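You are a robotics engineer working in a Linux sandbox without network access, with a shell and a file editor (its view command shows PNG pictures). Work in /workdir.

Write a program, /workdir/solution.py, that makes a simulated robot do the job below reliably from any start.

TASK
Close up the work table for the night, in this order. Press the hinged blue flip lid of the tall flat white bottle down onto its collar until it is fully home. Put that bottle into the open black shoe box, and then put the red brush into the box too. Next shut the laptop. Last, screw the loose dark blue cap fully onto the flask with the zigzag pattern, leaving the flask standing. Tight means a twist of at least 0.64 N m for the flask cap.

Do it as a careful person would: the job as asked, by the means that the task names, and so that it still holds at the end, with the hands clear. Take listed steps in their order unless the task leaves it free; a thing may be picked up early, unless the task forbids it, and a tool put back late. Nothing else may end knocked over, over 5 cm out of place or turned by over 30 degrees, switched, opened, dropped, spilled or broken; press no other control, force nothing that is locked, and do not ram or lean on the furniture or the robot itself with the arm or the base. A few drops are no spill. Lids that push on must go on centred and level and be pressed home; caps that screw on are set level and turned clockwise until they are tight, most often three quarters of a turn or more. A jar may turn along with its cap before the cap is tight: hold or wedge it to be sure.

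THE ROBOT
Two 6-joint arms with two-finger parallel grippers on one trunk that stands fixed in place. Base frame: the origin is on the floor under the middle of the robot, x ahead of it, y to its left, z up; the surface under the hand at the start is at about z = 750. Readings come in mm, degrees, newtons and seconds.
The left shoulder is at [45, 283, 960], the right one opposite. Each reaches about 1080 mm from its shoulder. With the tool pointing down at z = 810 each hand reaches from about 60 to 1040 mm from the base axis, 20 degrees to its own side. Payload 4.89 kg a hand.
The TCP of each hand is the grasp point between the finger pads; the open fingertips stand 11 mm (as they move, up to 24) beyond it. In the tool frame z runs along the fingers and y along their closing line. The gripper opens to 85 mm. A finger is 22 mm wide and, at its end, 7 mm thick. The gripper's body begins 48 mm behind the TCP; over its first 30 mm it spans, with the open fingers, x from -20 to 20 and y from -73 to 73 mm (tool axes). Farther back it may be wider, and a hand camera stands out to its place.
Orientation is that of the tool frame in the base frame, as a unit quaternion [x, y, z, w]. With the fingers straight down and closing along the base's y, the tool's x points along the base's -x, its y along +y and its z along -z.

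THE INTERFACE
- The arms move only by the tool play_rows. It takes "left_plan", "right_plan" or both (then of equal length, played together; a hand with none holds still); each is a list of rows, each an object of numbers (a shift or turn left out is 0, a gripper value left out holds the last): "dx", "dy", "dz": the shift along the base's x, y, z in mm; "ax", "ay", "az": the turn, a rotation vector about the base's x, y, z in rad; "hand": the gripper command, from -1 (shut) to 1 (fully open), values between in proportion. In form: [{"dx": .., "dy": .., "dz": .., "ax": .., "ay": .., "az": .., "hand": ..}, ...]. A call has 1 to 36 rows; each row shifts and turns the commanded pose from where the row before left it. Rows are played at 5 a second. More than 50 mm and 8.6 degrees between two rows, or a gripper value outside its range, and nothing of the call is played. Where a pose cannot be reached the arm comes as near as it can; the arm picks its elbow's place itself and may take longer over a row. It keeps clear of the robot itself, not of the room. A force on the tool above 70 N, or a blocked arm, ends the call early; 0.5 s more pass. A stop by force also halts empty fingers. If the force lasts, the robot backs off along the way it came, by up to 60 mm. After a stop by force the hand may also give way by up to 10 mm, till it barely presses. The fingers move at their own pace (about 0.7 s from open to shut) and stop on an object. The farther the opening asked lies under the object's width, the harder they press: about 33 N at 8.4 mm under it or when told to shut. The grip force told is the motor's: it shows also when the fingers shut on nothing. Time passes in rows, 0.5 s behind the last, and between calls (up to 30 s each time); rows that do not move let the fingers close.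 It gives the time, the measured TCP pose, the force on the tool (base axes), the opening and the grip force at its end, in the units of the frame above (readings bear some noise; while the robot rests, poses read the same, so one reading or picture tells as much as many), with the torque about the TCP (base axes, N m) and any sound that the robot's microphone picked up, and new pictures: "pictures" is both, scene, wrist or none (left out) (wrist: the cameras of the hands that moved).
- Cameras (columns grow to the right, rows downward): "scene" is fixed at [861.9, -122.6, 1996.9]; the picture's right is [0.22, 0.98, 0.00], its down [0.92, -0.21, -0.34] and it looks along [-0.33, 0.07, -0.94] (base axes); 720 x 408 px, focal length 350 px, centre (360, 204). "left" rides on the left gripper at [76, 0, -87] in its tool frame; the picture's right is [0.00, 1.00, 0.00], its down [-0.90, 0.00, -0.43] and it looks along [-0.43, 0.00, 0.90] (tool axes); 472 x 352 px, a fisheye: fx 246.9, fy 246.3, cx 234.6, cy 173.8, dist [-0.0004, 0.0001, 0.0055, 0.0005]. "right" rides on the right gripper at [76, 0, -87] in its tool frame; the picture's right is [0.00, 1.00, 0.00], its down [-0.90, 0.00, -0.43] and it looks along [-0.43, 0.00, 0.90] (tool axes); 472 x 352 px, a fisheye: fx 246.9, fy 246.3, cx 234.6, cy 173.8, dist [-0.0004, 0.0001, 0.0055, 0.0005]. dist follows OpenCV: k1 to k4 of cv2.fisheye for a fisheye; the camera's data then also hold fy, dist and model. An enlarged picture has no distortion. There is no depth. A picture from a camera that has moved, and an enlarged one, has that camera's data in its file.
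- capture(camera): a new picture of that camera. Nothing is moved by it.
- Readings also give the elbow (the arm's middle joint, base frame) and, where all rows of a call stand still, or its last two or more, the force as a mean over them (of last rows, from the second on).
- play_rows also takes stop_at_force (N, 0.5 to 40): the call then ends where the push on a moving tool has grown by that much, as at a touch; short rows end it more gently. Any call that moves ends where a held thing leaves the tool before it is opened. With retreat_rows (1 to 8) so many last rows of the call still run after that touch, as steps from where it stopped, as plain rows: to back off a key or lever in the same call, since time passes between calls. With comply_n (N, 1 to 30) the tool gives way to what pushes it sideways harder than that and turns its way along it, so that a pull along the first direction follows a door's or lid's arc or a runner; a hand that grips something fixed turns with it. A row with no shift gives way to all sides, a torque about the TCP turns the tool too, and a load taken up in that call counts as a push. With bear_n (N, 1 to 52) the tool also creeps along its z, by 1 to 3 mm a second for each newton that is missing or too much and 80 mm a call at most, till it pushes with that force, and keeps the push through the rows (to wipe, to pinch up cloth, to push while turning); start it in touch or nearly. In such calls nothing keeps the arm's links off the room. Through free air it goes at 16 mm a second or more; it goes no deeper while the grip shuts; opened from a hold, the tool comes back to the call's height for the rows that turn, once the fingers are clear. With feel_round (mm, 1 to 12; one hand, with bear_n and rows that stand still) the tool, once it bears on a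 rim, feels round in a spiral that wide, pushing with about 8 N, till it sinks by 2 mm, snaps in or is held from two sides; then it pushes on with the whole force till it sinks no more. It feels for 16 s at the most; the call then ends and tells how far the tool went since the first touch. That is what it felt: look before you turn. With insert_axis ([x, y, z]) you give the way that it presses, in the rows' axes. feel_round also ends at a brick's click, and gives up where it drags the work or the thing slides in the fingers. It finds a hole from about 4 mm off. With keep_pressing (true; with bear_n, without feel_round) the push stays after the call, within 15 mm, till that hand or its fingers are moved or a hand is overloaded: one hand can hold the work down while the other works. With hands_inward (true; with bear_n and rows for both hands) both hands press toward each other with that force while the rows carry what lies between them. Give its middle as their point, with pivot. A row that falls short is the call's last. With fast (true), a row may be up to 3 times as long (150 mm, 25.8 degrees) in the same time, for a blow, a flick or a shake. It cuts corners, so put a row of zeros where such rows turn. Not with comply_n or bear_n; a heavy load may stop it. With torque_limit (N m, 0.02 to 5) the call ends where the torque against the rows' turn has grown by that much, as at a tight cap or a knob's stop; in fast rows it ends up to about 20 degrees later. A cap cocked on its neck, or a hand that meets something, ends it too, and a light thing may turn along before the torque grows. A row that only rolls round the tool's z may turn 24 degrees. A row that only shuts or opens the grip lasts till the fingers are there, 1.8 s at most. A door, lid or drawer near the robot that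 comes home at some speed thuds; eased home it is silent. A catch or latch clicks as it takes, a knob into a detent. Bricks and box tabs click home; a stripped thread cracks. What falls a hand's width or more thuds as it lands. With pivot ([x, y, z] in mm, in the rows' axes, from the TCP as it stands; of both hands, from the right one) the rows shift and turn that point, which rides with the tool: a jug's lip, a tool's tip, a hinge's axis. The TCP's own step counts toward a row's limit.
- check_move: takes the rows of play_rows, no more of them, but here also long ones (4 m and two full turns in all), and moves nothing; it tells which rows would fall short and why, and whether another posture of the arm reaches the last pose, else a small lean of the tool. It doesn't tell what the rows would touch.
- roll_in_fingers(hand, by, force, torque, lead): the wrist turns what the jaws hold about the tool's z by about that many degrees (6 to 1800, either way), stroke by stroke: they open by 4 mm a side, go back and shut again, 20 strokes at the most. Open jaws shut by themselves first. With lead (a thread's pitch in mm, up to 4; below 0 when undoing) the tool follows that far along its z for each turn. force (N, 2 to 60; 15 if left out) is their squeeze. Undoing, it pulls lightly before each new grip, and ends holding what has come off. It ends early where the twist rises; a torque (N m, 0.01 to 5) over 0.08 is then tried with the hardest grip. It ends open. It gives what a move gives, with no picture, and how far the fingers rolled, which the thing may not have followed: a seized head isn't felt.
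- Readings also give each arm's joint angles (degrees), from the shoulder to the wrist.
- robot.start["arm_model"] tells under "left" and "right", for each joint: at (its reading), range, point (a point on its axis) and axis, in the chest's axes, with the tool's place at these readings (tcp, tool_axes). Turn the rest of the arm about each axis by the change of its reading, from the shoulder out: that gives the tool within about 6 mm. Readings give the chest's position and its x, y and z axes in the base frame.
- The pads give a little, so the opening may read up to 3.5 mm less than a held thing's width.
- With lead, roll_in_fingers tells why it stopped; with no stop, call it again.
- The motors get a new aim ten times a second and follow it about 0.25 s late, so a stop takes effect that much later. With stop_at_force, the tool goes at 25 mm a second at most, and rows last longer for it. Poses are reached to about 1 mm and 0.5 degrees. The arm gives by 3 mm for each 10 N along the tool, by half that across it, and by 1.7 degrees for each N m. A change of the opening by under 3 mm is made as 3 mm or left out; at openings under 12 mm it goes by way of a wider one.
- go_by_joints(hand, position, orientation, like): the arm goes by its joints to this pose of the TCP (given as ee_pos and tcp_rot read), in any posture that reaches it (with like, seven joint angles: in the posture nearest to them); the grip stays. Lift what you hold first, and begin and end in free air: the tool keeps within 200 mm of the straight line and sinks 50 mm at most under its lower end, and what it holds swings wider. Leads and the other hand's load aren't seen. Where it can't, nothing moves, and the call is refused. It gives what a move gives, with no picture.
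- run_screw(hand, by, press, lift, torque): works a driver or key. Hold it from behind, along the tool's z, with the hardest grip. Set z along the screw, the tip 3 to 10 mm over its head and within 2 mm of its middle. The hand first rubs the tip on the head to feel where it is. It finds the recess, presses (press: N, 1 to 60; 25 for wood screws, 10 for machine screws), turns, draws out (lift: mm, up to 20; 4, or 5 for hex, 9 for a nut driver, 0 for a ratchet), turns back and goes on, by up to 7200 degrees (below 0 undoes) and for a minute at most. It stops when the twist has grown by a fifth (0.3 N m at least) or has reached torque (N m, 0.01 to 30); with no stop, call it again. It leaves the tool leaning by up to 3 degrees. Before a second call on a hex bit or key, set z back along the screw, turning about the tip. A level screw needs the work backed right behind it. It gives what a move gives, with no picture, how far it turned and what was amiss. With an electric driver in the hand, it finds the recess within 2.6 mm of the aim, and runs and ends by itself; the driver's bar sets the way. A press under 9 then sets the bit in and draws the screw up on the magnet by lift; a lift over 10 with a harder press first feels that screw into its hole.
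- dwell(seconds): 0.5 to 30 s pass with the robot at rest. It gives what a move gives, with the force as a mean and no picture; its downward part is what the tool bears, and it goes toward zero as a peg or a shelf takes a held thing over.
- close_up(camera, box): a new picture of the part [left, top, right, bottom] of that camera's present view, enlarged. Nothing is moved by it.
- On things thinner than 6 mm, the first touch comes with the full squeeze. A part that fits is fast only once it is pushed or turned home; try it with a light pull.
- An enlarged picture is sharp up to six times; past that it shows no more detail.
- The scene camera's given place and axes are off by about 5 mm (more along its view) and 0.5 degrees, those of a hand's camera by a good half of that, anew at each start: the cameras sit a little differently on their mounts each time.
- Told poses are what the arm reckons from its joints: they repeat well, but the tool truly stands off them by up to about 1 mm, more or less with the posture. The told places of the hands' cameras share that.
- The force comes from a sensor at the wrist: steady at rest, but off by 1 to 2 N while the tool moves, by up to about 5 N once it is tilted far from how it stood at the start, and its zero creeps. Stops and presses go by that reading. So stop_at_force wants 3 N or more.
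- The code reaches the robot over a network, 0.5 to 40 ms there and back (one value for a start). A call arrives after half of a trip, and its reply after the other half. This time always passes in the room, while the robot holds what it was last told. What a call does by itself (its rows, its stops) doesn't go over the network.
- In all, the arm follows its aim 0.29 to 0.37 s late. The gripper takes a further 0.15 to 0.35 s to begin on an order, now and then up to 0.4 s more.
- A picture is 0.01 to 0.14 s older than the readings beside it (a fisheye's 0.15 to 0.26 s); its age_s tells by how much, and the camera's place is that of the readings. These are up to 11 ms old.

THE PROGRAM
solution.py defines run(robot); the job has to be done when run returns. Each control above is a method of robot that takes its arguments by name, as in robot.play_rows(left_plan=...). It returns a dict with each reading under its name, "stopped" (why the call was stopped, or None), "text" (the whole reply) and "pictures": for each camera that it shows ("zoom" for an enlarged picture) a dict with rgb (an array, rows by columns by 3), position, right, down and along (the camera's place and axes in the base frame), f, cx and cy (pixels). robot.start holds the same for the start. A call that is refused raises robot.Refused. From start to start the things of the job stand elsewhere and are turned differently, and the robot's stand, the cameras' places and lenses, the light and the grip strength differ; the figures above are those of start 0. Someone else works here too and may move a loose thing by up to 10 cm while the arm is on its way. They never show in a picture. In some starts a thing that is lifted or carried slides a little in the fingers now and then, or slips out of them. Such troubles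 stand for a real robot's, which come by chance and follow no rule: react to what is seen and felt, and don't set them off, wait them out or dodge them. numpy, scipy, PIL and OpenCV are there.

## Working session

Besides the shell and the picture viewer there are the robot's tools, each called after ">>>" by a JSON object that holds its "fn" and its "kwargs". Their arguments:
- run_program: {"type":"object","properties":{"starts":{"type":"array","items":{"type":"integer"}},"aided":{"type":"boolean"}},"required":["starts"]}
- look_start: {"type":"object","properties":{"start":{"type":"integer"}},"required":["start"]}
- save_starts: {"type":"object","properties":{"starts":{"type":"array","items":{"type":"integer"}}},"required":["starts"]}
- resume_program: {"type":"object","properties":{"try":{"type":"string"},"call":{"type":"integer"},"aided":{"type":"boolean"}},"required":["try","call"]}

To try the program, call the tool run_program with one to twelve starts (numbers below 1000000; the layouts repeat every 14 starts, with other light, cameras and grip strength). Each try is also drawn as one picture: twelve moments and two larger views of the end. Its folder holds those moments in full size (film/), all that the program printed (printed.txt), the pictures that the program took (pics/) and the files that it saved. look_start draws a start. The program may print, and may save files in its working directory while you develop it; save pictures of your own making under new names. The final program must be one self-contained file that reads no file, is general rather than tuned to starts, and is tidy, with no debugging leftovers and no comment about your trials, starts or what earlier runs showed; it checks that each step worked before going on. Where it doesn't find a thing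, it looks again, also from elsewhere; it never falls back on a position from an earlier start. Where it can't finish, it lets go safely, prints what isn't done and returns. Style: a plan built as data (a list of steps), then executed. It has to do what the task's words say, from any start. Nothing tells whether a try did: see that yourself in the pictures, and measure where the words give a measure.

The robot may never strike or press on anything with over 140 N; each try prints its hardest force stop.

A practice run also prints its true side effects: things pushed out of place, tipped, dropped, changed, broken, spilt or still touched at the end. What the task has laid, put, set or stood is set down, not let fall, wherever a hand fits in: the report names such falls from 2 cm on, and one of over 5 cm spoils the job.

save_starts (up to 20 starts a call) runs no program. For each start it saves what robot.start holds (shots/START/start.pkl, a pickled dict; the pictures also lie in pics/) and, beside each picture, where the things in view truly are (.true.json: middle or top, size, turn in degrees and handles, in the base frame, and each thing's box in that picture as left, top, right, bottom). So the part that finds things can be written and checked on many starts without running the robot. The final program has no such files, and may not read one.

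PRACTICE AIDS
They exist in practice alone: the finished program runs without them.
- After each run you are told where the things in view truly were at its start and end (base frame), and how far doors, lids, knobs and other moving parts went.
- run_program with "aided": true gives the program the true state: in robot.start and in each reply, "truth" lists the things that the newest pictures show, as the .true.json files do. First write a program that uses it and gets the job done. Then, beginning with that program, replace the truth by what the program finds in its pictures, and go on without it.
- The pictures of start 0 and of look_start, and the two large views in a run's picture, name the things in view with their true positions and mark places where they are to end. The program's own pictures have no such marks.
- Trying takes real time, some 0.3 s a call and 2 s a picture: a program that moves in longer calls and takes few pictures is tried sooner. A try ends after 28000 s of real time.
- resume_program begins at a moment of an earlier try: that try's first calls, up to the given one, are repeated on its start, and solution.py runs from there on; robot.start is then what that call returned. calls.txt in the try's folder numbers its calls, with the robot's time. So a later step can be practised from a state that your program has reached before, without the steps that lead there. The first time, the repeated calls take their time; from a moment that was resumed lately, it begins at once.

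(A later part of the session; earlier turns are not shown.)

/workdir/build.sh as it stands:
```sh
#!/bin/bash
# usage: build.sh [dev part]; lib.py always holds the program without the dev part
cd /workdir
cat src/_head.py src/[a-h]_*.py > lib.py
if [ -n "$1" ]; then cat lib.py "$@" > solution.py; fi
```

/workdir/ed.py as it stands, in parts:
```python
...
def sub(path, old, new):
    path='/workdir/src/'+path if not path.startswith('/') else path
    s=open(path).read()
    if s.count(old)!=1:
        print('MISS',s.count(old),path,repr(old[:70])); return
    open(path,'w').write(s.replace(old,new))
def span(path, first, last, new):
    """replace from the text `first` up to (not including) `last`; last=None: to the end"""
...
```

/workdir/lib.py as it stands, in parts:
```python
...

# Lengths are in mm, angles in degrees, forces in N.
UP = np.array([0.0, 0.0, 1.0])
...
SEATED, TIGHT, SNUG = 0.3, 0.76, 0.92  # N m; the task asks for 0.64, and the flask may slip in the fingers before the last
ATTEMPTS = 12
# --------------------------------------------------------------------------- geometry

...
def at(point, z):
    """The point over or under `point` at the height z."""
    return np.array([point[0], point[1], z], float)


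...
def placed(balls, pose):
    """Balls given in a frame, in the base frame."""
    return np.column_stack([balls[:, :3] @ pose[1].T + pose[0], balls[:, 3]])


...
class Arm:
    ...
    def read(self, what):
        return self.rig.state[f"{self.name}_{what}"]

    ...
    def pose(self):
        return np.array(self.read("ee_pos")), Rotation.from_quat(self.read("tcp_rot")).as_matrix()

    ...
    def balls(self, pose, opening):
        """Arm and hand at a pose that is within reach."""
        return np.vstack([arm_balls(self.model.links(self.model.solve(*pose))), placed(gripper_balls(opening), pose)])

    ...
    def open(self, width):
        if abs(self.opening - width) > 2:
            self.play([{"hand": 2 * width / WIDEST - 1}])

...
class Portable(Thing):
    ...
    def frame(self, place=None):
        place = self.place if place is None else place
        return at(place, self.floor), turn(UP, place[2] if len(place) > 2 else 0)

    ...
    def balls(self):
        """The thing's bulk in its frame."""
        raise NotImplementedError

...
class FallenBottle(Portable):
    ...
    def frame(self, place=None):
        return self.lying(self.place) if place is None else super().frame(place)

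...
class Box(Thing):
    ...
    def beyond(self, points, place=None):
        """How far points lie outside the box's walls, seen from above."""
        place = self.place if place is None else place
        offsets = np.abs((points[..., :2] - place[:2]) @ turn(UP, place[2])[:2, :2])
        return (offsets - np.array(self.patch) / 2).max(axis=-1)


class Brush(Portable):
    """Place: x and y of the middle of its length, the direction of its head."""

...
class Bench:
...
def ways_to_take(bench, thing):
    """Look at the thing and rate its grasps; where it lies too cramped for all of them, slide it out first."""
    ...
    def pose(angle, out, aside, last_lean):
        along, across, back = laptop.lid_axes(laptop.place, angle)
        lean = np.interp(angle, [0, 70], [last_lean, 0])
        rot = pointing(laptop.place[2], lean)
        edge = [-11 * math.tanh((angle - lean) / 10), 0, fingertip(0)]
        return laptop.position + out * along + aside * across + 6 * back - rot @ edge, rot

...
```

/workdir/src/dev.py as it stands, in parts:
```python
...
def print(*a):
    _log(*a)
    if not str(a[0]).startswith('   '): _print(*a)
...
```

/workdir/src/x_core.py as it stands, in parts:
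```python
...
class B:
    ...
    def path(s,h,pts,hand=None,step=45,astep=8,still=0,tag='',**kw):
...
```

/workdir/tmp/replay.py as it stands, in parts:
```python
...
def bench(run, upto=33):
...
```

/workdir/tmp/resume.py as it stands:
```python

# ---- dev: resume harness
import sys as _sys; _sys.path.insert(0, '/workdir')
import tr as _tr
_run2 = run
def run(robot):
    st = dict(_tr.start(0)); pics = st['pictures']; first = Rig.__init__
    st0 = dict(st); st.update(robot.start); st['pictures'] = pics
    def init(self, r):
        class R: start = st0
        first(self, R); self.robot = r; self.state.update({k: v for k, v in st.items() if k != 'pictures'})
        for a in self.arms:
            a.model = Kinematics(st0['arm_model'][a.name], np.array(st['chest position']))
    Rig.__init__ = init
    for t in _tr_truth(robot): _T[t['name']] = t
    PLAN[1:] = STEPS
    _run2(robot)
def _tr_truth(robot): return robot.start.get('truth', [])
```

```bash
cd /workdir; cat src/f_steps.py
```

```text
# --------------------------------------------------------------------------- picking up and setting down

def grip(bench, arm, thing, pose, eyes=None, sign=None):
    """From the standoff feel the way to a pose, looking at each stage whether the thing is still there, and shut the jaws on it."""
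    start = arm.pose
    try:
        for distance in np.linspace(thing.standoff, 0, math.ceil(thing.standoff / 34) + 1)[1:]:
            bench.confirm(eyes or arm, sign or thing)
            if distance == 0 and thing is bench.fallen:  # the jaws hardly pass it, so their tips centre it first
                arm.squeeze()
                arm.open(thing.opening)
            if not arm.follow([backed(pose, distance)], 10, stop_at_force=4):
                arm.shunned.append(pose)
                raise Failed(f"the fingers met something on their way to the {thing.name}")
        bench.confirm(eyes or arm, sign or thing)
        if not thing.widths[0] <= arm.squeeze() <= thing.widths[1]:
            raise Failed(f"the jaws shut to {arm.opening:.0f} mm, not on the {thing.name}")
    except Failed:
        arm.open(thing.opening)
        arm.follow([start], 15)
        raise


def lift(bench, arm, thing, grasp):
    """Lift the gripped thing clear."""
    pose = composed(thing.frame(), grasp)
    arm.holds(thing, grasp)
    way = [backed(pose, 10), backed(pose, thing.standoff)] if thing.backs_out and pose[1][2, 2] > -0.99 else [raised(pose, 10)]
    if arm.follow(way[:1], 5):
        arm.follow([*way[1:], clear_above(bench, arm, way[-1], thing.least_lift)], 20)
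    still_held(arm)


def pick(bench, arm, thing, grasp):
    """Take the thing with a grasp given in its frame."""
    pose = composed(thing.frame(), grasp)
    arm.open(thing.opening)
    bench.go(arm, backed(pose, thing.standoff))
    grip(bench, arm, thing, pose)
    lift(bench, arm, thing, grasp)


def still_held(arm):
    """Raise Failed if the jaws have lost their load, and note where it was last."""
    thing = arm.held
    if not thing.widths[0] <= arm.opening <= thing.widths[1]:
        position, axes = composed(arm.pose, inverse(arm.grasp))
        thing.put_at([*position[:2], azimuth(axes[:, 1]) - 90][:len(thing.place)])
        thing.lost = True
        arm.holds(None)
        arm.open(thing.release)
        raise Failed(f"the {thing.name} slipped out of the fingers")


def clear_above(bench, arm, pose, least=None):
    """The lowest pose straight above at which hand and load have the full margin to the known things."""
    poses = [raised(pose, height) for height in range(least or arm.held.slide // 2 + 15, 260, 15)]
    gaps = [arm.room([each], bench.obstacles(), arm.opening, arm.load)[0] for each in poses]
    return poses[int(np.argmax(np.minimum(gaps, MARGIN + 5)))]


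def carry(bench, arm, goal):
    """Take the held thing to a pose; it stays low over the bare table for as much of the way as it can."""
    def free(pose):
        over_table = (looked_up(bench.spare, placed(arm.load, pose)) > 25).all()
        return over_table and arm.room([pose], bench.obstacles(), arm.opening, arm.load, arm.other.body()).min() >= MARGIN

    start = arm.pose
    low = list(itertools.takewhile(free, arm.route(start, (at(goal[0], start[0][2]), goal[1]), 0, 0)))
    try:
        if start[0][2] < goal[0][2] and low and arm.reaches([start, *low]) and not arm.follow(low, 28):
            raise Failed(f"the {arm.name} arm was stopped on its way")
        bench.go(arm, goal, 28)
    finally:
        still_held(arm)


def set_down(bench, arm, place):
    """From above a place, lower the held thing until it stands, let go and draw back."""
    thing = arm.held
    pose = composed(thing.frame(place), arm.grasp)
    above = arm.pose
    if above[0][2] > pose[0][2] + thing.slide:
        arm.follow([raised(pose, thing.slide)], 10, stop_at_force=4)
        still_held(arm)
    stands = arm.touch(raised(pose, -12), 3, 4)
    still_held(arm)
    if arm.pose[0][2] > pose[0][2] + (thing.slide + 15 if stands else 0):
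        arm.shunned.append(pose)
        arm.follow([above], 15)
        still_held(arm)
        raise Failed(f"the {thing.name} could not be lowered all the way")
    arm.open(thing.release)
    arm.holds(None)
    if place is not None:
        thing.put_at(place)
    arm.follow([backed(arm.pose, thing.standoff)], 15)


def rate_place(bench, arm, thing, grasp, place, other=None):
    pose = composed(thing.frame(place), grasp)
    load = placed(thing.balls(), inverse(grasp))
    if not arm.reaches([raised(pose, height) for height in range(0, 201, 40)]):
        return -math.inf
    drawn_back = bench.rating(arm, [backed(pose, thing.standoff), raised(pose, 110)], thing.release, thing, other=other)
    return min(bench.rating(arm, [pose], thing.release, thing, load=load, other=other), drawn_back)


def free_places(bench, thing):
    """Places on the bare table with room all round, nearest first."""
    points = sorted(grid(*WORK_AREA, CELL, TABLE)[::5, ::5][bench.spare[::5, ::5] > 30], key=lambda point: apart(point, thing.place))
    posts = np.vstack(bench.obstacles(thing))
    turns = [[thing.place[2] + turned] for turned in (0, -45, 45, -90, 90, -135, 135, 180)] if len(thing.place) > 2 else [[]]
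    for point, direction in itertools.product(points, turns):
        place = (*point[:2], *direction)
        balls = placed(thing.balls(), thing.frame(place))
        roomy = (looked_up(bench.spare, balls) > 30) & (looked_up(bench.inland, balls) > 50) & (bench.box.beyond(balls, bench.box.home) > 50)
        if roomy.all() and gap_to_posts(balls, posts) >= 35:
            yield place


def rate_again(bench, arm, thing, place, other=None):
    """How easily a hand could take the thing from a place."""
    upright = [grasp for _, grasp in thing.grasps() if grasp[1][2, 2] < -0.99]
    return max((rate_place(bench, arm, thing, grasp, place, other) for grasp in upright[::max(len(upright) // 4, 1)]), default=0)


def lay_down(bench, arm, taker=None, other=None):
    """Put the held thing on a free place of the table where it is easy to take again, or else back where it came from."""
    thing, choices = arm.held, [(-1000, None)]
    places = list(free_places(bench, thing))
    for place in places[::len(places) // 200 * 2 + 1]:
        again = rate_again(bench, taker or arm, thing, place, other)
        choices.append((rate_place(bench, arm, thing, arm.grasp, place) + max(again, 0) - 0.03 * apart(place, thing.place), place))
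    place, = best(choices, f"lay the {thing.name} down")
    carry(bench, arm, clear_above(bench, arm, composed(thing.frame(place), arm.grasp)))
    set_down(bench, arm, place)


def rated_grasps(bench, thing):
    """(rating, arm, grasp) of the ways to take a thing, best first."""
    found = []
    for arm, (bonus, grasp) in itertools.product(bench.arms, thing.grasps()):
        pose = composed(thing.frame(), grasp)
        poses = [backed(pose, distance) for distance in (0, thing.standoff / 2, thing.standoff)]
        found.append((bonus + bench.rating(arm, poses, thing.opening, thing), arm, grasp))
    return sorted((each for each in found if each[0] > -math.inf), key=lambda each: -each[0])


def rated_berths(bench, arm, thing, grasp):
    """(rating, place) in the box; places far from the things that are still to be handled are preferred."""
    later = [other.place for other in (bench.brush, bench.flask) if other is not thing]
    return [(rate_place(bench, arm, thing, grasp, berth) + 0.02 * min(apart(berth, place) - 400 for place in later)
             + 0.1 * (apart(berth, bench.box.place) - thing.off_middle), berth)
            for berth in thing.berths(bench.box)]


def ways_out(bench, thing):
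    """(rating, shifts) of straight ways over the table that lead the thing to where a hand fits round it."""
    posts, (origin, axes) = np.vstack(bench.obstacles(thing)), thing.frame()
    hands = [placed(gripper_balls(thing.opening), grasp) for _, grasp in thing.grasps()[:4]]
    for turned, distance in itertools.product(range(-180, 180, 10), (20, 40, 70, 100, 130, 160, 190)):
        shifts = np.linspace(0, distance, 7)[:, None] * heading(thing.place[2] + turned)
        gaps = [gap_to_posts(placed(thing.balls(), (origin + shift, axes)), posts) for shift in shifts]
        squeezed = max(min(gaps[0], 10) - min(gaps), 0)
        if squeezed < 15 and looked_up(bench.inland, thing.position + shifts).min() > 80:
            room = max(gap_to_posts(placed(hand, (origin + shifts[-1], axes)), posts) for hand in hands)
            yield min(gaps[-1], MARGIN) + room - 3 * squeezed - 0.1 * abs(turned) - 0.05 * distance, shifts


def rated_presses(bench, thing):
    """(rating, arm, pose) of the ways to put the shut fingertips on a lying thing, best first."""
    found, leans = [], (0, -2, 2, -15, 15, -25, 25)  # leaning fingers press with an edge
    for arm, (along, aside, height), yaw, lean in itertools.product(bench.arms, thing.top_spots, (90, -90, 0, 180), leans):
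        spot, rot = composed((at(thing.place, TABLE), turn(UP, thing.place[2])), ([along, aside, height], pointing(yaw, lean)))
        pose = spot - rot @ [11 * np.sign(lean), 0, fingertip(0)], rot
        found.append((bench.rating(arm, [pose, backed(pose, 70)], 0, thing) - 0.4 * abs(lean) - 0.3 * abs(aside), arm, pose))
    return sorted((each for each in found if each[0] > -math.inf), key=lambda each: -each[0])


def draw_out(bench, thing):
    """Press the shut fingertips on a lying thing and slide it over the table to where there is room to grip it."""
    ways, choices = sorted(ways_out(bench, thing), key=lambda way: -way[0]), []
    for rating, arm, (position, rot) in rated_presses(bench, thing)[:40]:
        for gain, shifts in ways:
            poses = [(position + shift, rot) for shift in shifts]
            room = bench.rating(arm, poses, 0, thing)
            if room > -math.inf:
                choices.append((gain + (rating + room) / 2, arm, poses))
                break
    arm, poses = best(choices, f"slide the {thing.name} out")
    bench.go(arm, backed(poses[0], 120))
    arm.squeeze()
    try:
        if not arm.touch(backed(poses[0], -10), 4, 3) or arm.pose[0][2] > poses[0][0][2] + 8:
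            arm.shunned.append(poses[0])
            raise Failed(f"the fingers did not come down on the {thing.name}")
        arm.shift(poses[-1][0] - poses[0][0], 5, bear_n=thing.press, insert_axis=[0, 0, -1], stop_at_force=thing.press + 7)
        thing.move_to(thing.place + at(arm.pose[0] - poses[0][0], 0))
    finally:
        arm.follow([backed(arm.pose, 120)], 15)


def ways_to_take(bench, thing):
    """Look at the thing and rate its grasps; where it lies too cramped for all of them, slide it out first."""
    for slides_left in (2, 1, 0):
        bench.refine_clutter(thing, bench.look_at(thing))
        grasps = rated_grasps(bench, thing)
        if not slides_left or not thing.top_spots or any(each[0] > CRAMPED for each in grasps):
            return grasps
        draw_out(bench, thing)


def put_in_box(bench, thing):
    """Put a thing into the box; first move it to a free place if no grasp suits both where it is and the box."""
    bench.look_at(bench.box)
    for last_chance in (False, False, True):
        grasps = ways_to_take(bench, thing)
        direct = [(rating + 3 * min(max(rated_berths(bench, arm, thing, grasp))[0] - ROOMY, 0), arm, grasp) for rating, arm, grasp in grasps[:16]]
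        if last_chance or any(each[0] > grasps[0][0] - thing.patience for each in direct):
            break
        arm, grasp = best(grasps, f"take the {thing.name}")
        pick(bench, arm, thing, grasp)
        lay_down(bench, arm)
    arm, grasp = best(direct, f"put the {thing.name} into the box")
    pick(bench, arm, thing, grasp)
    berth, = best(rated_berths(bench, arm, thing, grasp), f"put the {thing.name} into the box")
    carry(bench, arm, clear_above(bench, arm, composed(thing.frame(berth), grasp)))
    set_down(bench, arm, berth)


def is_in_box(bench, thing):
    bench.look_at(bench.box)
    bench.look_at(thing)
    return bench.box.beyond(placed(thing.balls(), thing.frame())).max() < 0


def slide_box(bench, place):
    """Pinch one of the box's walls and slide it to a place."""
    box, choices = bench.box, []
    frames = [(at(each, TABLE), turn(UP, each[2])) for each in np.linspace(box.place, place, 7)]
    for arm, (x, y), flip in itertools.product(bench.arms, ((0, 91), (0, -91), (151, 0), (-151, 0)), (0, 180)):
        poses = [composed(frame, (np.array([x, y, 112.0]), pointing(flip + 90 * bool(x)))) for frame in frames]
        choices.append((bench.rating(arm, [raised(poses[0], 80), *poses], 40, box), arm, poses))
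    arm, poses = best(choices, "grip the box")
    bench.go(arm, raised(poses[0], 80))
    arm.open(40)
    try:
        if not arm.follow(poses[:1], 10, stop_at_force=4):
            raise Failed("the fingers met something on their way to the box's wall")
        arm.squeeze()
        arm.follow(poses[1:], 5, stop_at_force=15)
        box.move_to(place)
    finally:
        arm.open(40)
        arm.shift(80 * UP, 15)


def undo_fall(bench):
    """Find the lost bottle, stand it up if it lies, and slide the box back if the bottle has pushed it."""
    bottle, fallen, box = bench.bottle, bench.fallen, bench.box
    box.home, fallen.place = box.place if box.home is None else box.home, None
    for shift in (0, 30, 60):
        missing = bench.survey([box, bottle, bench.brush, fallen], shift)
        if bottle not in missing or fallen not in missing:
            break
    else:
        raise Failed("the bottle cannot be found")
    if bottle in missing:
        bottle.place = None
        arm, grasp = best(ways_to_take(bench, fallen), "take the fallen bottle")
        pick(bench, arm, fallen, grasp)
        lay_down(bench, arm)
        if bottle.place is None:
            raise Failed("there is no room to stand the bottle up")
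    fallen.place = None
    for _ in range(3):
        bench.look_at(box)
        turned = wrap(box.home[2] - box.place[2], 180)
        if apart(box.home, box.place) < 25 and abs(turned) < 12:
            break
        slide_box(bench, [*box.home[:2], box.place[2] + turned])
    box.home, bottle.lost = None, False
    if not flip_lid_is_shut(bench):
        shut_flip_lid(bench)


# --------------------------------------------------------------------------- the two lids

def shut_flip_lid(bench):
    """Tip the lid over with the flat side of the shut fingers, then press it home."""
    bottle = bench.bottle
    bench.look_at(bottle)
    forward = heading(bottle.place[2])
    first = float(np.clip(bottle.place[3] + 10, 25, 90))
    points = [bottle.on_lid(bottle.place, angle, 32, 8) - 11 * forward + fingertip(0) * UP for angle in np.linspace(first, 18, 6)]
    points.insert(0, points[0] - 22 * forward - 5 * UP if first > 75 else points[0] + 12 * (UP - forward))
    choices = []
    for arm, (bonus, way) in itertools.product(bench.arms, ((5, 180), (0, 0))):
        poses = [(point, pointing(bottle.place[2] + way)) for point in [points[0] + 60 * UP, *points]]
        choices.append((bonus + bench.rating(arm, poses, 0, bottle), arm, poses))
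    arm, poses = best(choices, "reach the flip lid")
    bench.go(arm, poses[0])
    bench.confirm(arm, bottle)
    arm.squeeze()
    try:
        if not arm.follow(poses[1:2], 10, stop_at_force=4):
            raise Failed("the fingers met something behind the flip lid")
        bench.confirm(arm, bottle)
        arm.follow(poses[2:], 4)
        if arm.shift(-22 * UP, 2, stop_at_force=4):
            raise Failed("the fingers found no lid to press")
        arm.play([{"dx": 0.0}] * 8, bear_n=36)
        above = arm.pose[0][2] - fingertip(0) - (bottle.level + 10)
    finally:
        arm.follow([(at(arm.pose[0], poses[0][0][2]), arm.pose[1])], 15)
    print(f"  the flip lid was pressed down to {above:+.1f} mm from home")
    if abs(above) > 2.5:
        raise Failed("the flip lid did not go home")


def flip_lid_is_shut(bench):
    bench.look_at(bench.bottle)
    return bench.bottle.place[3] < Bottle.SHUT


def shut_laptop(bench):
    """Push the back of the lid along its arc with the shut fingers, and press it down at the end."""
    laptop = bench.laptop
    bench.look_at(laptop)

    def pose(angle, out, aside, last_lean):
        along, across, back = laptop.lid_axes(laptop.place, angle)
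        lean = np.interp(angle, [0, 70], [last_lean, 0])
        rot = pointing(laptop.place[2], lean)
        edge = [-11 * math.tanh((angle - lean) / 10), 0, fingertip(0)]
        return laptop.position + out * along + aside * across + 6 * back - rot @ edge, rot

    choices = []
    for arm, out, aside, last_lean in itertools.product(bench.arms, (190, 160), (0, -50, 50, -100, 100), (25, 40)):
        poses = [pose(angle, out, aside, last_lean) for angle in np.linspace(max(laptop.place[3], laptop.OPEN) + 16, 7, 13)]
        poses.insert(0, raised(poses[0], 85))
        choices.append((bench.rating(arm, poses, 0, laptop) - 0.03 * abs(aside) + 0.1 * out, arm, poses))
    arm, poses = best(choices, "reach the laptop's lid")
    bench.go(arm, poses[0])
    bench.confirm(arm, laptop, 18)
    arm.squeeze()
    try:
        if not arm.follow(poses[1:2], 10, stop_at_force=5) or not arm.follow(poses[2:], 10, stop_at_force=25):
            raise Failed("the hand met something while it pushed the laptop's lid")
        arm.shift(-45 * UP, 3, stop_at_force=10)
        above = placed(gripper_balls(0), arm.pose)[:, 2].min() - 7 - (TABLE + 24)
    finally:
        arm.shift(60 * UP, 15)
    print(f"  the laptop's lid was pressed down to {above:+.1f} mm from shut")
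    laptop.place[3] = 0
    if not -3 < above < 6:
        raise Failed("the laptop's lid did not come down onto its base")


def laptop_is_shut(bench):
    bench.look_at(bench.laptop)
    return bench.laptop.place[3] < 12
```

```bash
cd /workdir; cat src/g_cap.py src/h_plan.py src/dev.py
```

```text
# --------------------------------------------------------------------------- the flask's cap

def beside_mouth(arm, flask, turned):
    """A pose from which the camera looks down into the mouth."""
    yaw = arm.bearing(flask.position) + turned
    return flask.position + 70 * heading(yaw) + 70 * UP, pointing(yaw)


def stroke(arm, flask, height=25):
    """Poses on the cap through one clockwise stroke of the wrist."""
    return [(flask.position + height * UP, pointing(arm.bearing(flask.position) + turned)) for turned in range(100, -121, -20)]


def rated_holds(bench, holder):
    """(rating, holder, pose) of the ways to hold the flask from the side, out of the way of the hand that turns."""
    flask, turner = bench.flask, holder.other
    busy = stroke(turner, flask)[::2] + [beside_mouth(turner, flask, turned) for turned in range(-80, 101, 45)]
    turning = min(bench.rating(turner, [pose, raised(pose, 60)], WIDEST, flask, bench.cap) for pose in busy)
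    if turning == -math.inf:
        return []
    swept = np.vstack([turner.balls(pose, WIDEST) for pose in busy])
    over_cap = np.array([[*bench.cap.place, TABLE + 400, 90]])
    found = []
    for yaw, lean in itertools.product(range(0, 360, 10), (68, 60)):
        pose = backed((at(flask.place, TABLE + 110), pointing(yaw, lean)), 3)
        poses = [backed(pose, distance) for distance in np.linspace(0, flask.standoff, 4)]
        rating = bench.rating(holder, poses, WIDEST, flask, other=swept) + 0.3 * lean + turning
        if rating > -math.inf:
            rating += 0.3 * max(gap_to_posts(holder.balls(pose, WIDEST), over_cap), 0)
        found.append((rating - 0.03 * apart(turner.model.base, bench.cap.place), holder, pose))
    return found


def hold_flask(bench, holder, pose):
    """Grip the flask while the other hand's camera watches it from above."""
    flask, turner = bench.flask, holder.other
    bench.go(turner, beside_mouth(turner, flask, -80))
    holder.open(WIDEST)
    bench.travel(holder, backed(pose, flask.standoff))
    grip(bench, holder, flask, pose, turner, bench.cap if bench.cap.floor > TABLE else flask)
    holder.holds(flask)


def release_flask(holder):
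    holder.open(WIDEST)
    holder.follow([backed(holder.pose, holder.held.standoff)], 15)
    holder.holds(None)


def measure_mouth(bench, arm):
    """Look into the flask from two opposite sides; its true middle lies between the two sightings."""
    flask, sightings = bench.flask, []
    for turned in (-80, 100):
        bench.go(arm, beside_mouth(arm, flask, turned))
        sightings.append(flask.mouth(bench.close_up(arm, bench.picture(arm), flask.position, 55)))
        if sightings[-1] is None or apart(sightings[-1], flask.place) > 12:
            raise Failed("the flask's mouth cannot be seen clearly")
    flask.move_to(np.mean(sightings, axis=0)[:2])


def take_cap(bench, arm):
    """Grip the cap twice, a quarter turn apart if there is room, so that it lies centred between the fingers, and lift it."""
    cap, choices = bench.cap, []
    for (_, grasp), quarter in itertools.product(cap.grasps(), (90, -90, 45, -45, 0)):
        poses = [composed(cap.frame(), (grasp[0], turn(UP, quarter * part) @ grasp[1])) for part in (1, 0.5, 0)]
        wrist = abs(wrap(azimuth(-poses[-1][1][:, 0]) - arm.bearing(cap.position) - 100))
        bonus = 0.5 * abs(quarter) - 0.03 * wrist
        choices.append((bonus + bench.rating(arm, [backed(poses[0], cap.standoff), *poses], WIDEST, cap), poses, grasp))
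    poses, grasp = best(choices, "take the cap")
    bench.go(arm, backed(poses[0], cap.standoff))
    grip(bench, arm, cap, poses[0])
    arm.open(WIDEST)
    arm.follow(poses[1:])
    arm.squeeze()
    lift(bench, arm, cap, grasp)


def set_cap_on(bench, arm):
    """Lower the held cap onto the mouth."""
    flask = bench.flask
    carry(bench, arm, stroke(arm, flask, 62)[0])
    arm.follow(stroke(arm, flask, 48)[:1], 7)
    still_held(arm)
    arm.settle(stroke(arm, flask, 48)[0], 0.3)
    touched = arm.touch(stroke(arm, flask, 12)[0], 2, 5)
    still_held(arm)
    print("   touched", touched, (arm.pose[0] - flask.position).round(1), arm.read("force"))
    if not touched:
        raise Failed("the cap did not come down on the flask")
    arm.holds(None)
    bench.cap.rest_on(flask.place, flask.level)


def wind(arm, cap, degrees, rows, **options):
    """Turn the gripped cap clockwise and count how far; True if nothing stopped the hand."""
    before = arm.pose[1][:, 0]
    free = arm.play([{"az": -math.radians(degrees / rows)}] * rows, **options)
    cap.turned += degrees / 2 + wrap(-angle_about(UP, before, arm.pose[1][:, 0]) - degrees / 2)
    print("   wind", round(cap.turned), (arm.pose[0] - at(cap.place, cap.floor)).round(1), arm.read("force"), arm.read("moment"))
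    return free


def regrip(bench, arm):
    """Open the jaws, swing the wrist back to the beginning of a stroke and grip the cap again."""
    poses = stroke(arm, bench.flask)
    arm.open(WIDEST)
    arm.follow(poses[int(np.argmax([np.trace(pose[1].T @ arm.pose[1]) for pose in poses]))::-1])
    zero = arm.twist()
    if not bench.cap.widths[0] <= arm.squeeze() <= bench.cap.widths[1]:
        raise Failed(f"the jaws shut to {arm.opening:.0f} mm, not on the cap")
    return zero


def tighten(arm, cap, zero, twist, degrees):
    """Turn the cap slowly by some degrees at most; True if it resisted with that twist."""
    wind(arm, cap, degrees, 30, torque_limit=max(twist - (arm.twist() - zero), 0.1))
    return "torque" in (arm.rig.state["stopped"] or "")


def turn_cap(bench, arm):
    """Run the cap down stroke by stroke until it resists, then tighten it; returns the highest twist that it met."""
    cap, met = bench.cap, 0.0
    for _ in range(5):
        free = wind(arm, cap, 220, 36, bear_n=6, torque_limit=SEATED)
        zero = regrip(bench, arm)
        if not free:
            met = SEATED
            if any(tighten(arm, cap, zero, TIGHT, 18) for _ in range(3)):
                return SNUG if tighten(arm, cap, zero, SNUG, 10) else TIGHT
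        if cap.turned > 600 and not met:
            break
    return met


def take_cap_off(bench, arm):
    """Turn a badly seated cap back and lift it off, unless it holds fast."""
    cap = bench.cap
    arm.open(WIDEST)
    arm.follow(stroke(arm, bench.flask))
    arm.squeeze()
    wind(arm, cap, -220, 36)
    if arm.shift(40 * UP, 4, stop_at_force=8):
        cap.rest_on(cap.place, TABLE)
        arm.holds(cap, (21.5 * UP, arm.pose[1]))


def find_cap(bench):
    """Look at the cap; one that was lost over the flask may have stayed on its mouth."""
    cap, flask = bench.cap, bench.flask
    if cap.lost and apart(cap.place, flask.place) < 30:
        cap.rest_on(flask.place, flask.level)
        views = bench.views_of(cap)
        if not views or not cap.find(views) or apart(cap.place, flask.place) > 15:
            cap.rest_on(flask.place, TABLE)
    cap.lost = False
    bench.refine_clutter(cap, bench.look_at(cap))


def screw_cap_on(bench):
    """One hand holds the flask; the other sets the cap on and turns it tight."""
    flask, cap = bench.flask, bench.cap
    find_cap(bench)
    on_flask = cap.floor > TABLE
    if on_flask:
        flask.move_to(cap.place)
    else:
        bench.refine_clutter(flask, bench.look_at(flask))
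    holder, pose = best([hold for arm in bench.arms for hold in rated_holds(bench, arm)], "hold the flask and turn the cap")
    arm, holding = holder.other, holder.balls(pose, WIDEST)
    if not on_flask and rate_again(bench, arm, cap, cap.place, holding) < 30:
        mover, grasp = best(rated_grasps(bench, cap), "take the cap")
        pick(bench, mover, cap, grasp)
        lay_down(bench, mover, arm, holding)
        bench.look_at(cap)
    hold_flask(bench, holder, pose)
    if on_flask:
        bench.go(arm, stroke(arm, flask, 25 + cap.standoff)[0])
        grip(bench, arm, cap, stroke(arm, flask)[0])
    else:
        measure_mouth(bench, arm)
        take_cap(bench, arm)
        set_cap_on(bench, arm)
    try:
        twist = turn_cap(bench, arm)
        if not twist or cap.turned < 200:
            take_cap_off(bench, arm)
            raise Failed("the cap did not run onto its thread")
    finally:
        if arm.held is None:
            arm.open(WIDEST)
            arm.shift(60 * UP, 15)
    release_flask(holder)
    if twist < TIGHT:
        raise Failed("the cap is not tight")
    print(f"  the cap met a twist of {twist} N m after {cap.turned:.0f} degrees")


def cap_is_on(bench):
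    bench.look_at(bench.cap)
    return bench.cap.floor > TABLE and apart(bench.cap.place, bench.flask.place) < 15


# --------------------------------------------------------------------------- the plan

def find_everything(bench):
    missing = bench.things
    for shift in (0, 30, 60):
        missing = missing and bench.survey(missing, shift)
    if missing:
        raise Failed("not found: " + ", ".join(thing.name for thing in missing))


def let_go(bench):
    """Empty the hands: the flask stays where it stands, anything else is laid down."""
    for arm in bench.arms:
        if arm.held is bench.flask:
            release_flask(arm)
    for arm in bench.arms:
        if arm.held is not None:
            lay_down(bench, arm)


def clear_hands(bench):
    for arm in sorted(bench.arms, key=lambda arm: -arm.pose[0][2]):
        bench.park(arm)


Step = collections.namedtuple("Step", "task act check")

PLAN = [
    Step("find the things on the table", find_everything, None),
    Step("press the bottle's flip lid home", shut_flip_lid, flip_lid_is_shut),
    Step("put the bottle into the box", lambda bench: put_in_box(bench, bench.bottle), lambda bench: is_in_box(bench, bench.bottle)),
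    Step("put the brush into the box", lambda bench: put_in_box(bench, bench.brush), lambda bench: is_in_box(bench, bench.brush)),
    Step("shut the laptop", shut_laptop, laptop_is_shut),
    Step("screw the cap onto the flask", screw_cap_on, cap_is_on),
    Step("take the hands clear", clear_hands, None),
]


def carry_out(bench, step):
    """Attempt a step until its check passes; True if it did."""
    for _ in range(ATTEMPTS):
        try:
            let_go(bench)
            if bench.bottle.lost and step is not PLAN[-1]:
                undo_fall(bench)
            step.act(bench)
            if step.check is None or step.check(bench):
                return True
            print("  the check shows that it is not done")
        except (Failed, bench.rig.robot.Refused) as trouble:
            print(f"  {trouble}")
    return False


def run(robot):
    bench = Bench(robot)
    for number, step in enumerate(PLAN):
        print(f"{number + 1}. {step.task}")
        if not carry_out(bench, step):
            carry_out(bench, PLAN[-1])
            print("Not done: " + "; ".join(each.task for each in PLAN[number:-1] or PLAN[-1:]))
            return
    print("Done.")


# ---- dev only
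import pickle as _pk, time as _tm
_T = {}; _LOG = []; _N = [0]; _F = open('dev.txt', 'w'); _print = print
def _log(*a): _print(*a, file=_F, flush=True)
def print(*a):
    _log(*a)
    if not str(a[0]).startswith('   '): _print(*a)
def _truth(name):
    T = _T; P = lambda n: np.array(T[n]['centre'], float)
    try:
        if name == 'bottle': return np.array([*P('cream cleaner')[:2], T['cream cleaner']['yaw'] - 90, T['cream cleaner flip lid']['now']])
        if name == 'fallen bottle': return np.array([*P('cream cleaner')[:2] - 2.5 * unit(P('cream cleaner flip lid') - P('cream cleaner'))[:2], azimuth(P('cream cleaner flip lid') - P('cream cleaner'))])
        if name == 'box': return np.array([*P('shoe box')[:2], T['shoe box']['yaw']])
        if name == 'brush': return np.array([*P('red sole brush')[:2], T['red sole brush']['yaw'] + 90])
        if name == 'laptop': return np.array([*T['laptop lid']['pivot'][:2], azimuth(np.cross(UP, T['laptop lid']['axis'])), T['laptop lid']['now']])
        if name == 'flask': return P('zigzag-patterned flask')[:2]
        if name == 'cap': return P('flask cap')[:2]
    except KeyError: return None
_WATCH = ('cream cleaner', 'shoe box', 'red sole brush', 'zigzag-patterned flask', 'flask cap', 'pump collar', 'steel bowl')
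_call = Rig.call
def _logged(self, name, **a):
    r = _call(self, name, **a); _N[0] += 1
    for t in r.get('truth', []):
        o = _T.get(t['name'])
        if o and t['name'] in _WATCH and t['name'] not in [dict({'fallen bottle': 'cream cleaner'}, box='shoe box', bottle='cream cleaner', brush='red sole brush', cap='flask cap').get(x.held.name) for x in self.arms if x.held] and (np.abs(np.subtract(o['centre'], t['centre'])).max() > 1.5 or abs(o.get('tilt', 0) - t.get('tilt', 0)) > 1 or abs(wrap(o['yaw'] - t['yaw'])) > 2):
            print(f"      [truth {_N[0]}] {t['name']} {o['centre']} -> {t['centre']} yaw {o['yaw']}->{t['yaw']} tilt {t.get('tilt')}")
        _T[t['name']] = t
    for arm in self.arms:
        if arm.held is not None and name == 'play_rows' and arm.name + '_plan' in a:
            t = _T[dict({'fallen bottle': 'cream cleaner'}, box='shoe box', bottle='cream cleaner', brush='red sole brush', cap='flask cap', flask='zigzag-patterned flask')[arm.held.name]] if _T else dict(centre=arm.pose[0])
            print(f"      [hold {_N[0]} t={r['time']}] {arm.held.name} tcp {arm.pose[0].round(0)} w {arm.opening} g {arm.read('gripper_force')} F {arm.read('force')} M {arm.read('moment')} in hand {(arm.pose[1].T @ (t['centre'] - arm.pose[0])).round(0)} tilt {t.get('tilt')}")
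    heard = [x for x in r['text'].split('\n') if x.startswith('heard')]
    if r.get('stopped') or heard: print(f"      [call {_N[0]} t={r.get('time')}] {str(r.get('stopped'))[:110]} {heard or ''}")
    if r.get('pictures'):
        _LOG.append((_N[0], name, a, r['pictures'], {k: v for k, v in self.state.items() if k not in ('pictures', 'truth')}, dict(_T), [(0, x.load) for x in self.arms]))
    return r
Rig.call = _logged
_follow = Arm.follow
def _followed(self, poses, *a, **k):
    ok = _follow(self, poses, *a, **k)
    if not ok and not self.rig.state['stopped']: print(f"      [short {_N[0]}] {self.name} by {(self.pose[0] - poses[-1][0]).round(0)} F {self.read('force')} {self.rig.state['text'][:200]!r}")
    return ok
Arm.follow = _followed
_find = Thing.find
def _found(self, views, *a, **k):
    ok = _find(self, views, *a, **k); t = _truth(self.name); e = ''
    if ok and t is not None:
        e = self.place[:len(t)] - t
        if len(e) > 2: e[2] = wrap(e[2], 180 if self.name == 'box' else 360)
        e = f'err {e.round(1)}'
    print(f"    [find {_N[0]}] {self.name} {len(views)}v {ok} q{self.quality:.2f} {None if self.place is None else self.place.round(0)} {e}")
    return ok
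Thing.find = _found
_still = Thing.still_there
def _stilled(self, view, *a):
    ok = _still(self, view, *a)
    if not ok or self.quality < 0.4: print(f"    [still {_N[0]}] {self.name} {ok} q{self.quality:.2f}")
    return ok
Thing.still_there = _stilled
_best = best
def best(choices, what):
    choices = list(choices); c = max(choices, key=lambda e: e[0], default=(-math.inf,))
    print(f"    [best] {what}: {c[0]:.0f} of {sum(e[0] > -math.inf for e in choices)}/{len(choices)}", [e.name for e in c if isinstance(e, Arm)], [round(math.degrees(math.asin(e[1][2, 0]))) for e in c if isinstance(e, tuple) and np.shape(e[1]) == (3, 3)])
    return _best(choices, what)
_run = run
def run(robot):
    np.set_printoptions(suppress=True, linewidth=200)
    for t in robot.start.get('truth', []): _T[t['name']] = t
    t0 = _tm.process_time()
    try: _run(robot)
    finally:
        _log('cpu', round(_tm.process_time() - t0)); _pk.dump(_LOG, open('log.pkl', 'wb'))
```

```bash
cd /workdir; cat > tmp/e_tidy.py <<'EOF'
from ed import *
sub('src/g_cap.py', '''    print("   touched", touched, (arm.pose[0] - flask.position).round(1), arm.read("force"))\n''', '')
sub('src/g_cap.py', '''    print("   wind", round(cap.turned), (arm.pose[0] - at(cap.place, cap.floor)).round(1), arm.read("force"), arm.read("moment"))\n''', '')
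span('src/_head.py', '# Lengths are in mm', 'ATTEMPTS = 12', '''# Lengths are in mm, angles in degrees, forces in N, twists in N m. A pose is (position, matrix of the tool's axes).
UP = np.array([0.0, 0.0, 1.0])
TABLE = 750.0
STAND_FRONT, STAND_TOP = 200.0, 800.0  # the robot's own stand
WORK_AREA = (230.0, -680.0), (1000.0, 600.0)
CELL = 6.0  # of the maps of the work area
WIDEST = 85.0  # opening of the jaws
MARGIN, FAR = 25.0, 45.0  # the gap wanted round the arms, and the gap beyond which more makes no difference
CRAMPED, ROOMY = -8.0, 48.0  # ratings of a hand's room
SEATED, TIGHT, SNUG = 0.3, 0.76, 0.92  # twists of the cap; the task asks for 0.64
''')
sub('src/_head.py', 'ATTEMPTS = 12\n', 'ATTEMPTS = 12  # at each step\n\n\n')
sub('src/f_steps.py', '''        if not slides_left or not thing.top_spots or any(each[0] > CRAMPED for each in grasps):
''', '''        if not slides_left or not thing.top_spots or bench.box.contains(thing) or any(each[0] > CRAMPED for each in grasps):
''')
sub('src/f_steps.py', '''        grasps = ways_to_take(bench, thing)
        direct =''', '''        grasps = ways_to_take(bench, thing)
        if not grasps and bench.box.contains(thing):
            return
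        direct =''')
sub('src/f_steps.py', '''    return bench.box.beyond(placed(thing.balls(), thing.frame())).max() < 0
''', '''    return bench.box.contains(thing)
''')
sub('src/d_things.py', '''        return (offsets - np.array(self.patch) / 2).max(axis=-1)
''', '''        return (offsets - np.array(self.patch) / 2).max(axis=-1)

    def contains(self, thing):
        return self.beyond(placed(thing.balls(), thing.frame())).max() < 0
''')
EOF
python3 -c "import sys; sys.path.insert(0,'.'); exec(open('tmp/e_tidy.py').read())"; cat ed.py; ./build.sh; head -32 lib.py; python3 -m pyflakes lib.py 2>&1 | head; python3 -m pycodestyle --max-line-length=160 lib.py 2>&1 | head
```

```text
"""dev: tolerant edits; reports misses instead of aborting"""
def sub(path, old, new):
    path='/workdir/src/'+path if not path.startswith('/') else path
    s=open(path).read()
    if s.count(old)!=1:
        print('MISS',s.count(old),path,repr(old[:70])); return
    open(path,'w').write(s.replace(old,new))
def span(path, first, last, new):
    """replace from the text `first` up to (not including) `last`; last=None: to the end"""
    path='/workdir/src/'+path
    s=open(path).read()
    if first not in s or (last and last not in s[s.index(first):]):
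        print('MISS span',path,first,last); return
    a=s.index(first); b=s.index(last,a) if last else len(s)
    open(path,'w').write(s[:a]+new+s[b:])
"""Close up the work table: bottle lid, bottle and brush into the box, laptop shut, cap onto the flask."""
import collections
import functools
import itertools
import math

import cv2
import numpy as np
from scipy import ndimage, optimize
from scipy.spatial.distance import cdist
from scipy.spatial.transform import Rotation

# Lengths are in mm, angles in degrees, forces in N.
UP = np.array([0.0, 0.0, 1.0])
TABLE = 750.0
STAND_FRONT, STAND_TOP = 200.0, 800.0
WORK_AREA = (230.0, -680.0), (1000.0, 600.0)
CELL = 6.0
WIDEST = 85.0
MARGIN, FAR = 25.0, 45.0
CRAMPED, ROOMY = -8.0, 48.0


SEATED, TIGHT, SNUG = 0.3, 0.76, 0.92  # N m; the task asks for 0.64, and the flask may slip in the fingers before the last
ATTEMPTS = 12
# --------------------------------------------------------------------------- geometry

def unit(v):
    v = np.asarray(v, float)
    return v / max(np.linalg.norm(v), 1e-9)


python3.13: No module named pyflakes
python3.13: No module named pycodestyleTraceback (most recent call last):
  File "<string>", line 1, in <module>
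    import sys; sys.path.insert(0,'.'); exec(open('tmp/e_tidy.py').read())
                                        ~~~~^^^^^^^^^^^^^^^^^^^^^^^^^^^^^^
  File "<string>", line 2, in <module>
  File "/workdir/ed.py", line 4, in sub
    s=open(path).read()
      ~~~~^^^^^^
FileNotFoundError: [Errno 2] No such file or directory: '/workdir/src/src/g_cap.py'
```

```bash
cd /workdir; sed -i "s#'src/#'#" tmp/e_tidy.py; python3 -c "import sys; sys.path.insert(0,'.'); exec(open('tmp/e_tidy.py').read())"; ./build.sh; head -32 lib.py
cat > tmp/unused.py <<'EOF'
import ast, re, collections
src=open('/workdir/lib.py').read(); tree=ast.parse(src)
names=collections.Counter(re.findall(r'[A-Za-z_]\w*', src))
for n in ast.walk(tree):
    if isinstance(n,(ast.FunctionDef,ast.ClassDef)) and names[n.name]<2: print('unused def',n.name)
    if isinstance(n,ast.Name) and isinstance(n.ctx,ast.Store) and names[n.id]<2: print('unused name',n.id)
    if isinstance(n,ast.Attribute) and isinstance(n.ctx,ast.Store) and names[n.attr]<2: print('unused attr',n.attr)
    if isinstance(n,ast.FunctionDef):
        stores={x.id for x in ast.walk(n) if isinstance(x,ast.Name) and isinstance(x.ctx,ast.Store)}|{a.arg for a in n.args.args}
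        loads={x.id for x in ast.walk(n) if isinstance(x,ast.Name) and isinstance(x.ctx,ast.Load)}
        u=stores-loads-{'_','self'}
        if u: print('in',n.name,'unused',u)
print(max(map(len,src.split('\n'))), len(src.split('\n')))
import builtins
defined={x.id for x in ast.walk(tree) if isinstance(x,ast.Name) and isinstance(x.ctx,ast.Store)}|{x.name for x in ast.walk(tree) if isinstance(x,(ast.FunctionDef,ast.ClassDef))}|{x.arg for x in ast.walk(tree) if isinstance(x,ast.arg)}|set(dir(builtins))|{a.asname or a.name for x in ast.walk(tree) if isinstance(x,(ast.Import,ast.ImportFrom)) for a in x.names}|{x.name for x in ast.walk(tree) if isinstance(x,ast.ExceptHandler)}
print('undefined',{x.id for x in ast.walk(tree) if isinstance(x,ast.Name)}-defined)
EOF
python3 tmp/unused.py; grep -n 'print(' lib.py
```

```text
"""Close up the work table: bottle lid, bottle and brush into the box, laptop shut, cap onto the flask."""
import collections
import functools
import itertools
import math

import cv2
import numpy as np
from scipy import ndimage, optimize
from scipy.spatial.distance import cdist
from scipy.spatial.transform import Rotation

# Lengths are in mm, angles in degrees, forces in N, twists in N m. A pose is (position, matrix of the tool's axes).
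UP = np.array([0.0, 0.0, 1.0])
TABLE = 750.0
STAND_FRONT, STAND_TOP = 200.0, 800.0  # the robot's own stand
WORK_AREA = (230.0, -680.0), (1000.0, 600.0)
CELL = 6.0  # of the maps of the work area
WIDEST = 85.0  # opening of the jaws
MARGIN, FAR = 25.0, 45.0  # the gap wanted round the arms, and the gap beyond which more makes no difference
CRAMPED, ROOMY = -8.0, 48.0  # ratings of a hand's room
SEATED, TIGHT, SNUG = 0.3, 0.76, 0.92  # twists of the cap; the task asks for 0.64
ATTEMPTS = 12  # at each step


# --------------------------------------------------------------------------- geometry

def unit(v):
    v = np.asarray(v, float)
    return v / max(np.linalg.norm(v), 1e-9)


in set_down unused {'bench'}
in guesses unused {'yaw'}
in pieces unused {'place', 'eye'}
in guesses unused {'yaw'}
in pieces unused {'eye'}
in guesses unused {'yaw'}
in pieces unused {'eye'}
in pieces unused {'eye'}
in vantages unused {'bearing'}
in pieces unused {'eye'}
in pieces unused {'eye'}
146 1905
undefined set()
1593:    print(f"  the flip lid was pressed down to {above:+.1f} mm from home")
1631:    print(f"  the laptop's lid was pressed down to {above:+.1f} mm from shut")
1834:    print(f"  the cap met a twist of {twist} N m after {cap.turned:.0f} degrees")
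1890:            print("  the check shows that it is not done")
1892:            print(f"  {trouble}")
1899:        print(f"{number + 1}. {step.task}")
1902:            print("Not done: " + "; ".join(each.task for each in PLAN[number:-1] or PLAN[-1:]))
1904:    print("Done.")
```

```bash
cd /workdir; sed -i 's/set_down(bench, arm, /set_down(arm, /' src/f_steps.py; grep -n 'set_down' src/*.py tmp/dry.py tmp/resume.py; ./build.sh; cp lib.py solution.py; python3 -c "import solution"; (python3 tmp/dry.py 'range(0,7)' '[0]' > tmp/a.txt & python3 tmp/dry.py 'range(7,14)' '[0]' > tmp/b.txt; wait); cut -c1-120 tmp/a.txt tmp/b.txt | tail -30
```

```text
src/f_steps.py:80:def set_down(arm, place):
src/f_steps.py:139:    set_down(arm, place)
src/f_steps.py:233:    set_down(arm, berth)
0 0 17s ok  ['take the brush -7', 'lay brush', 'lay cap']
1 0 12s ok  ['lay brush']
2 0 20s ok  ['lay brush']
3 0 14s ok  ['lay brush']
4 0 11s ok  ['lay brush']
5 0 11s ok  ['lay brush']
6 0 13s ok  ['take the brush -5', 'lay brush']
7 0 11s ok  ['slide brush']
8 0 20s ok  ['take the brush -6', 'lay brush']
9 0 11s ok  ['lay brush']
10 0 12s ok  ['lay brush']
11 0 8s ok  ['lay cap']
12 0 11s ok  ['lay brush']
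13 0 15s ok  ['lay brush']
```

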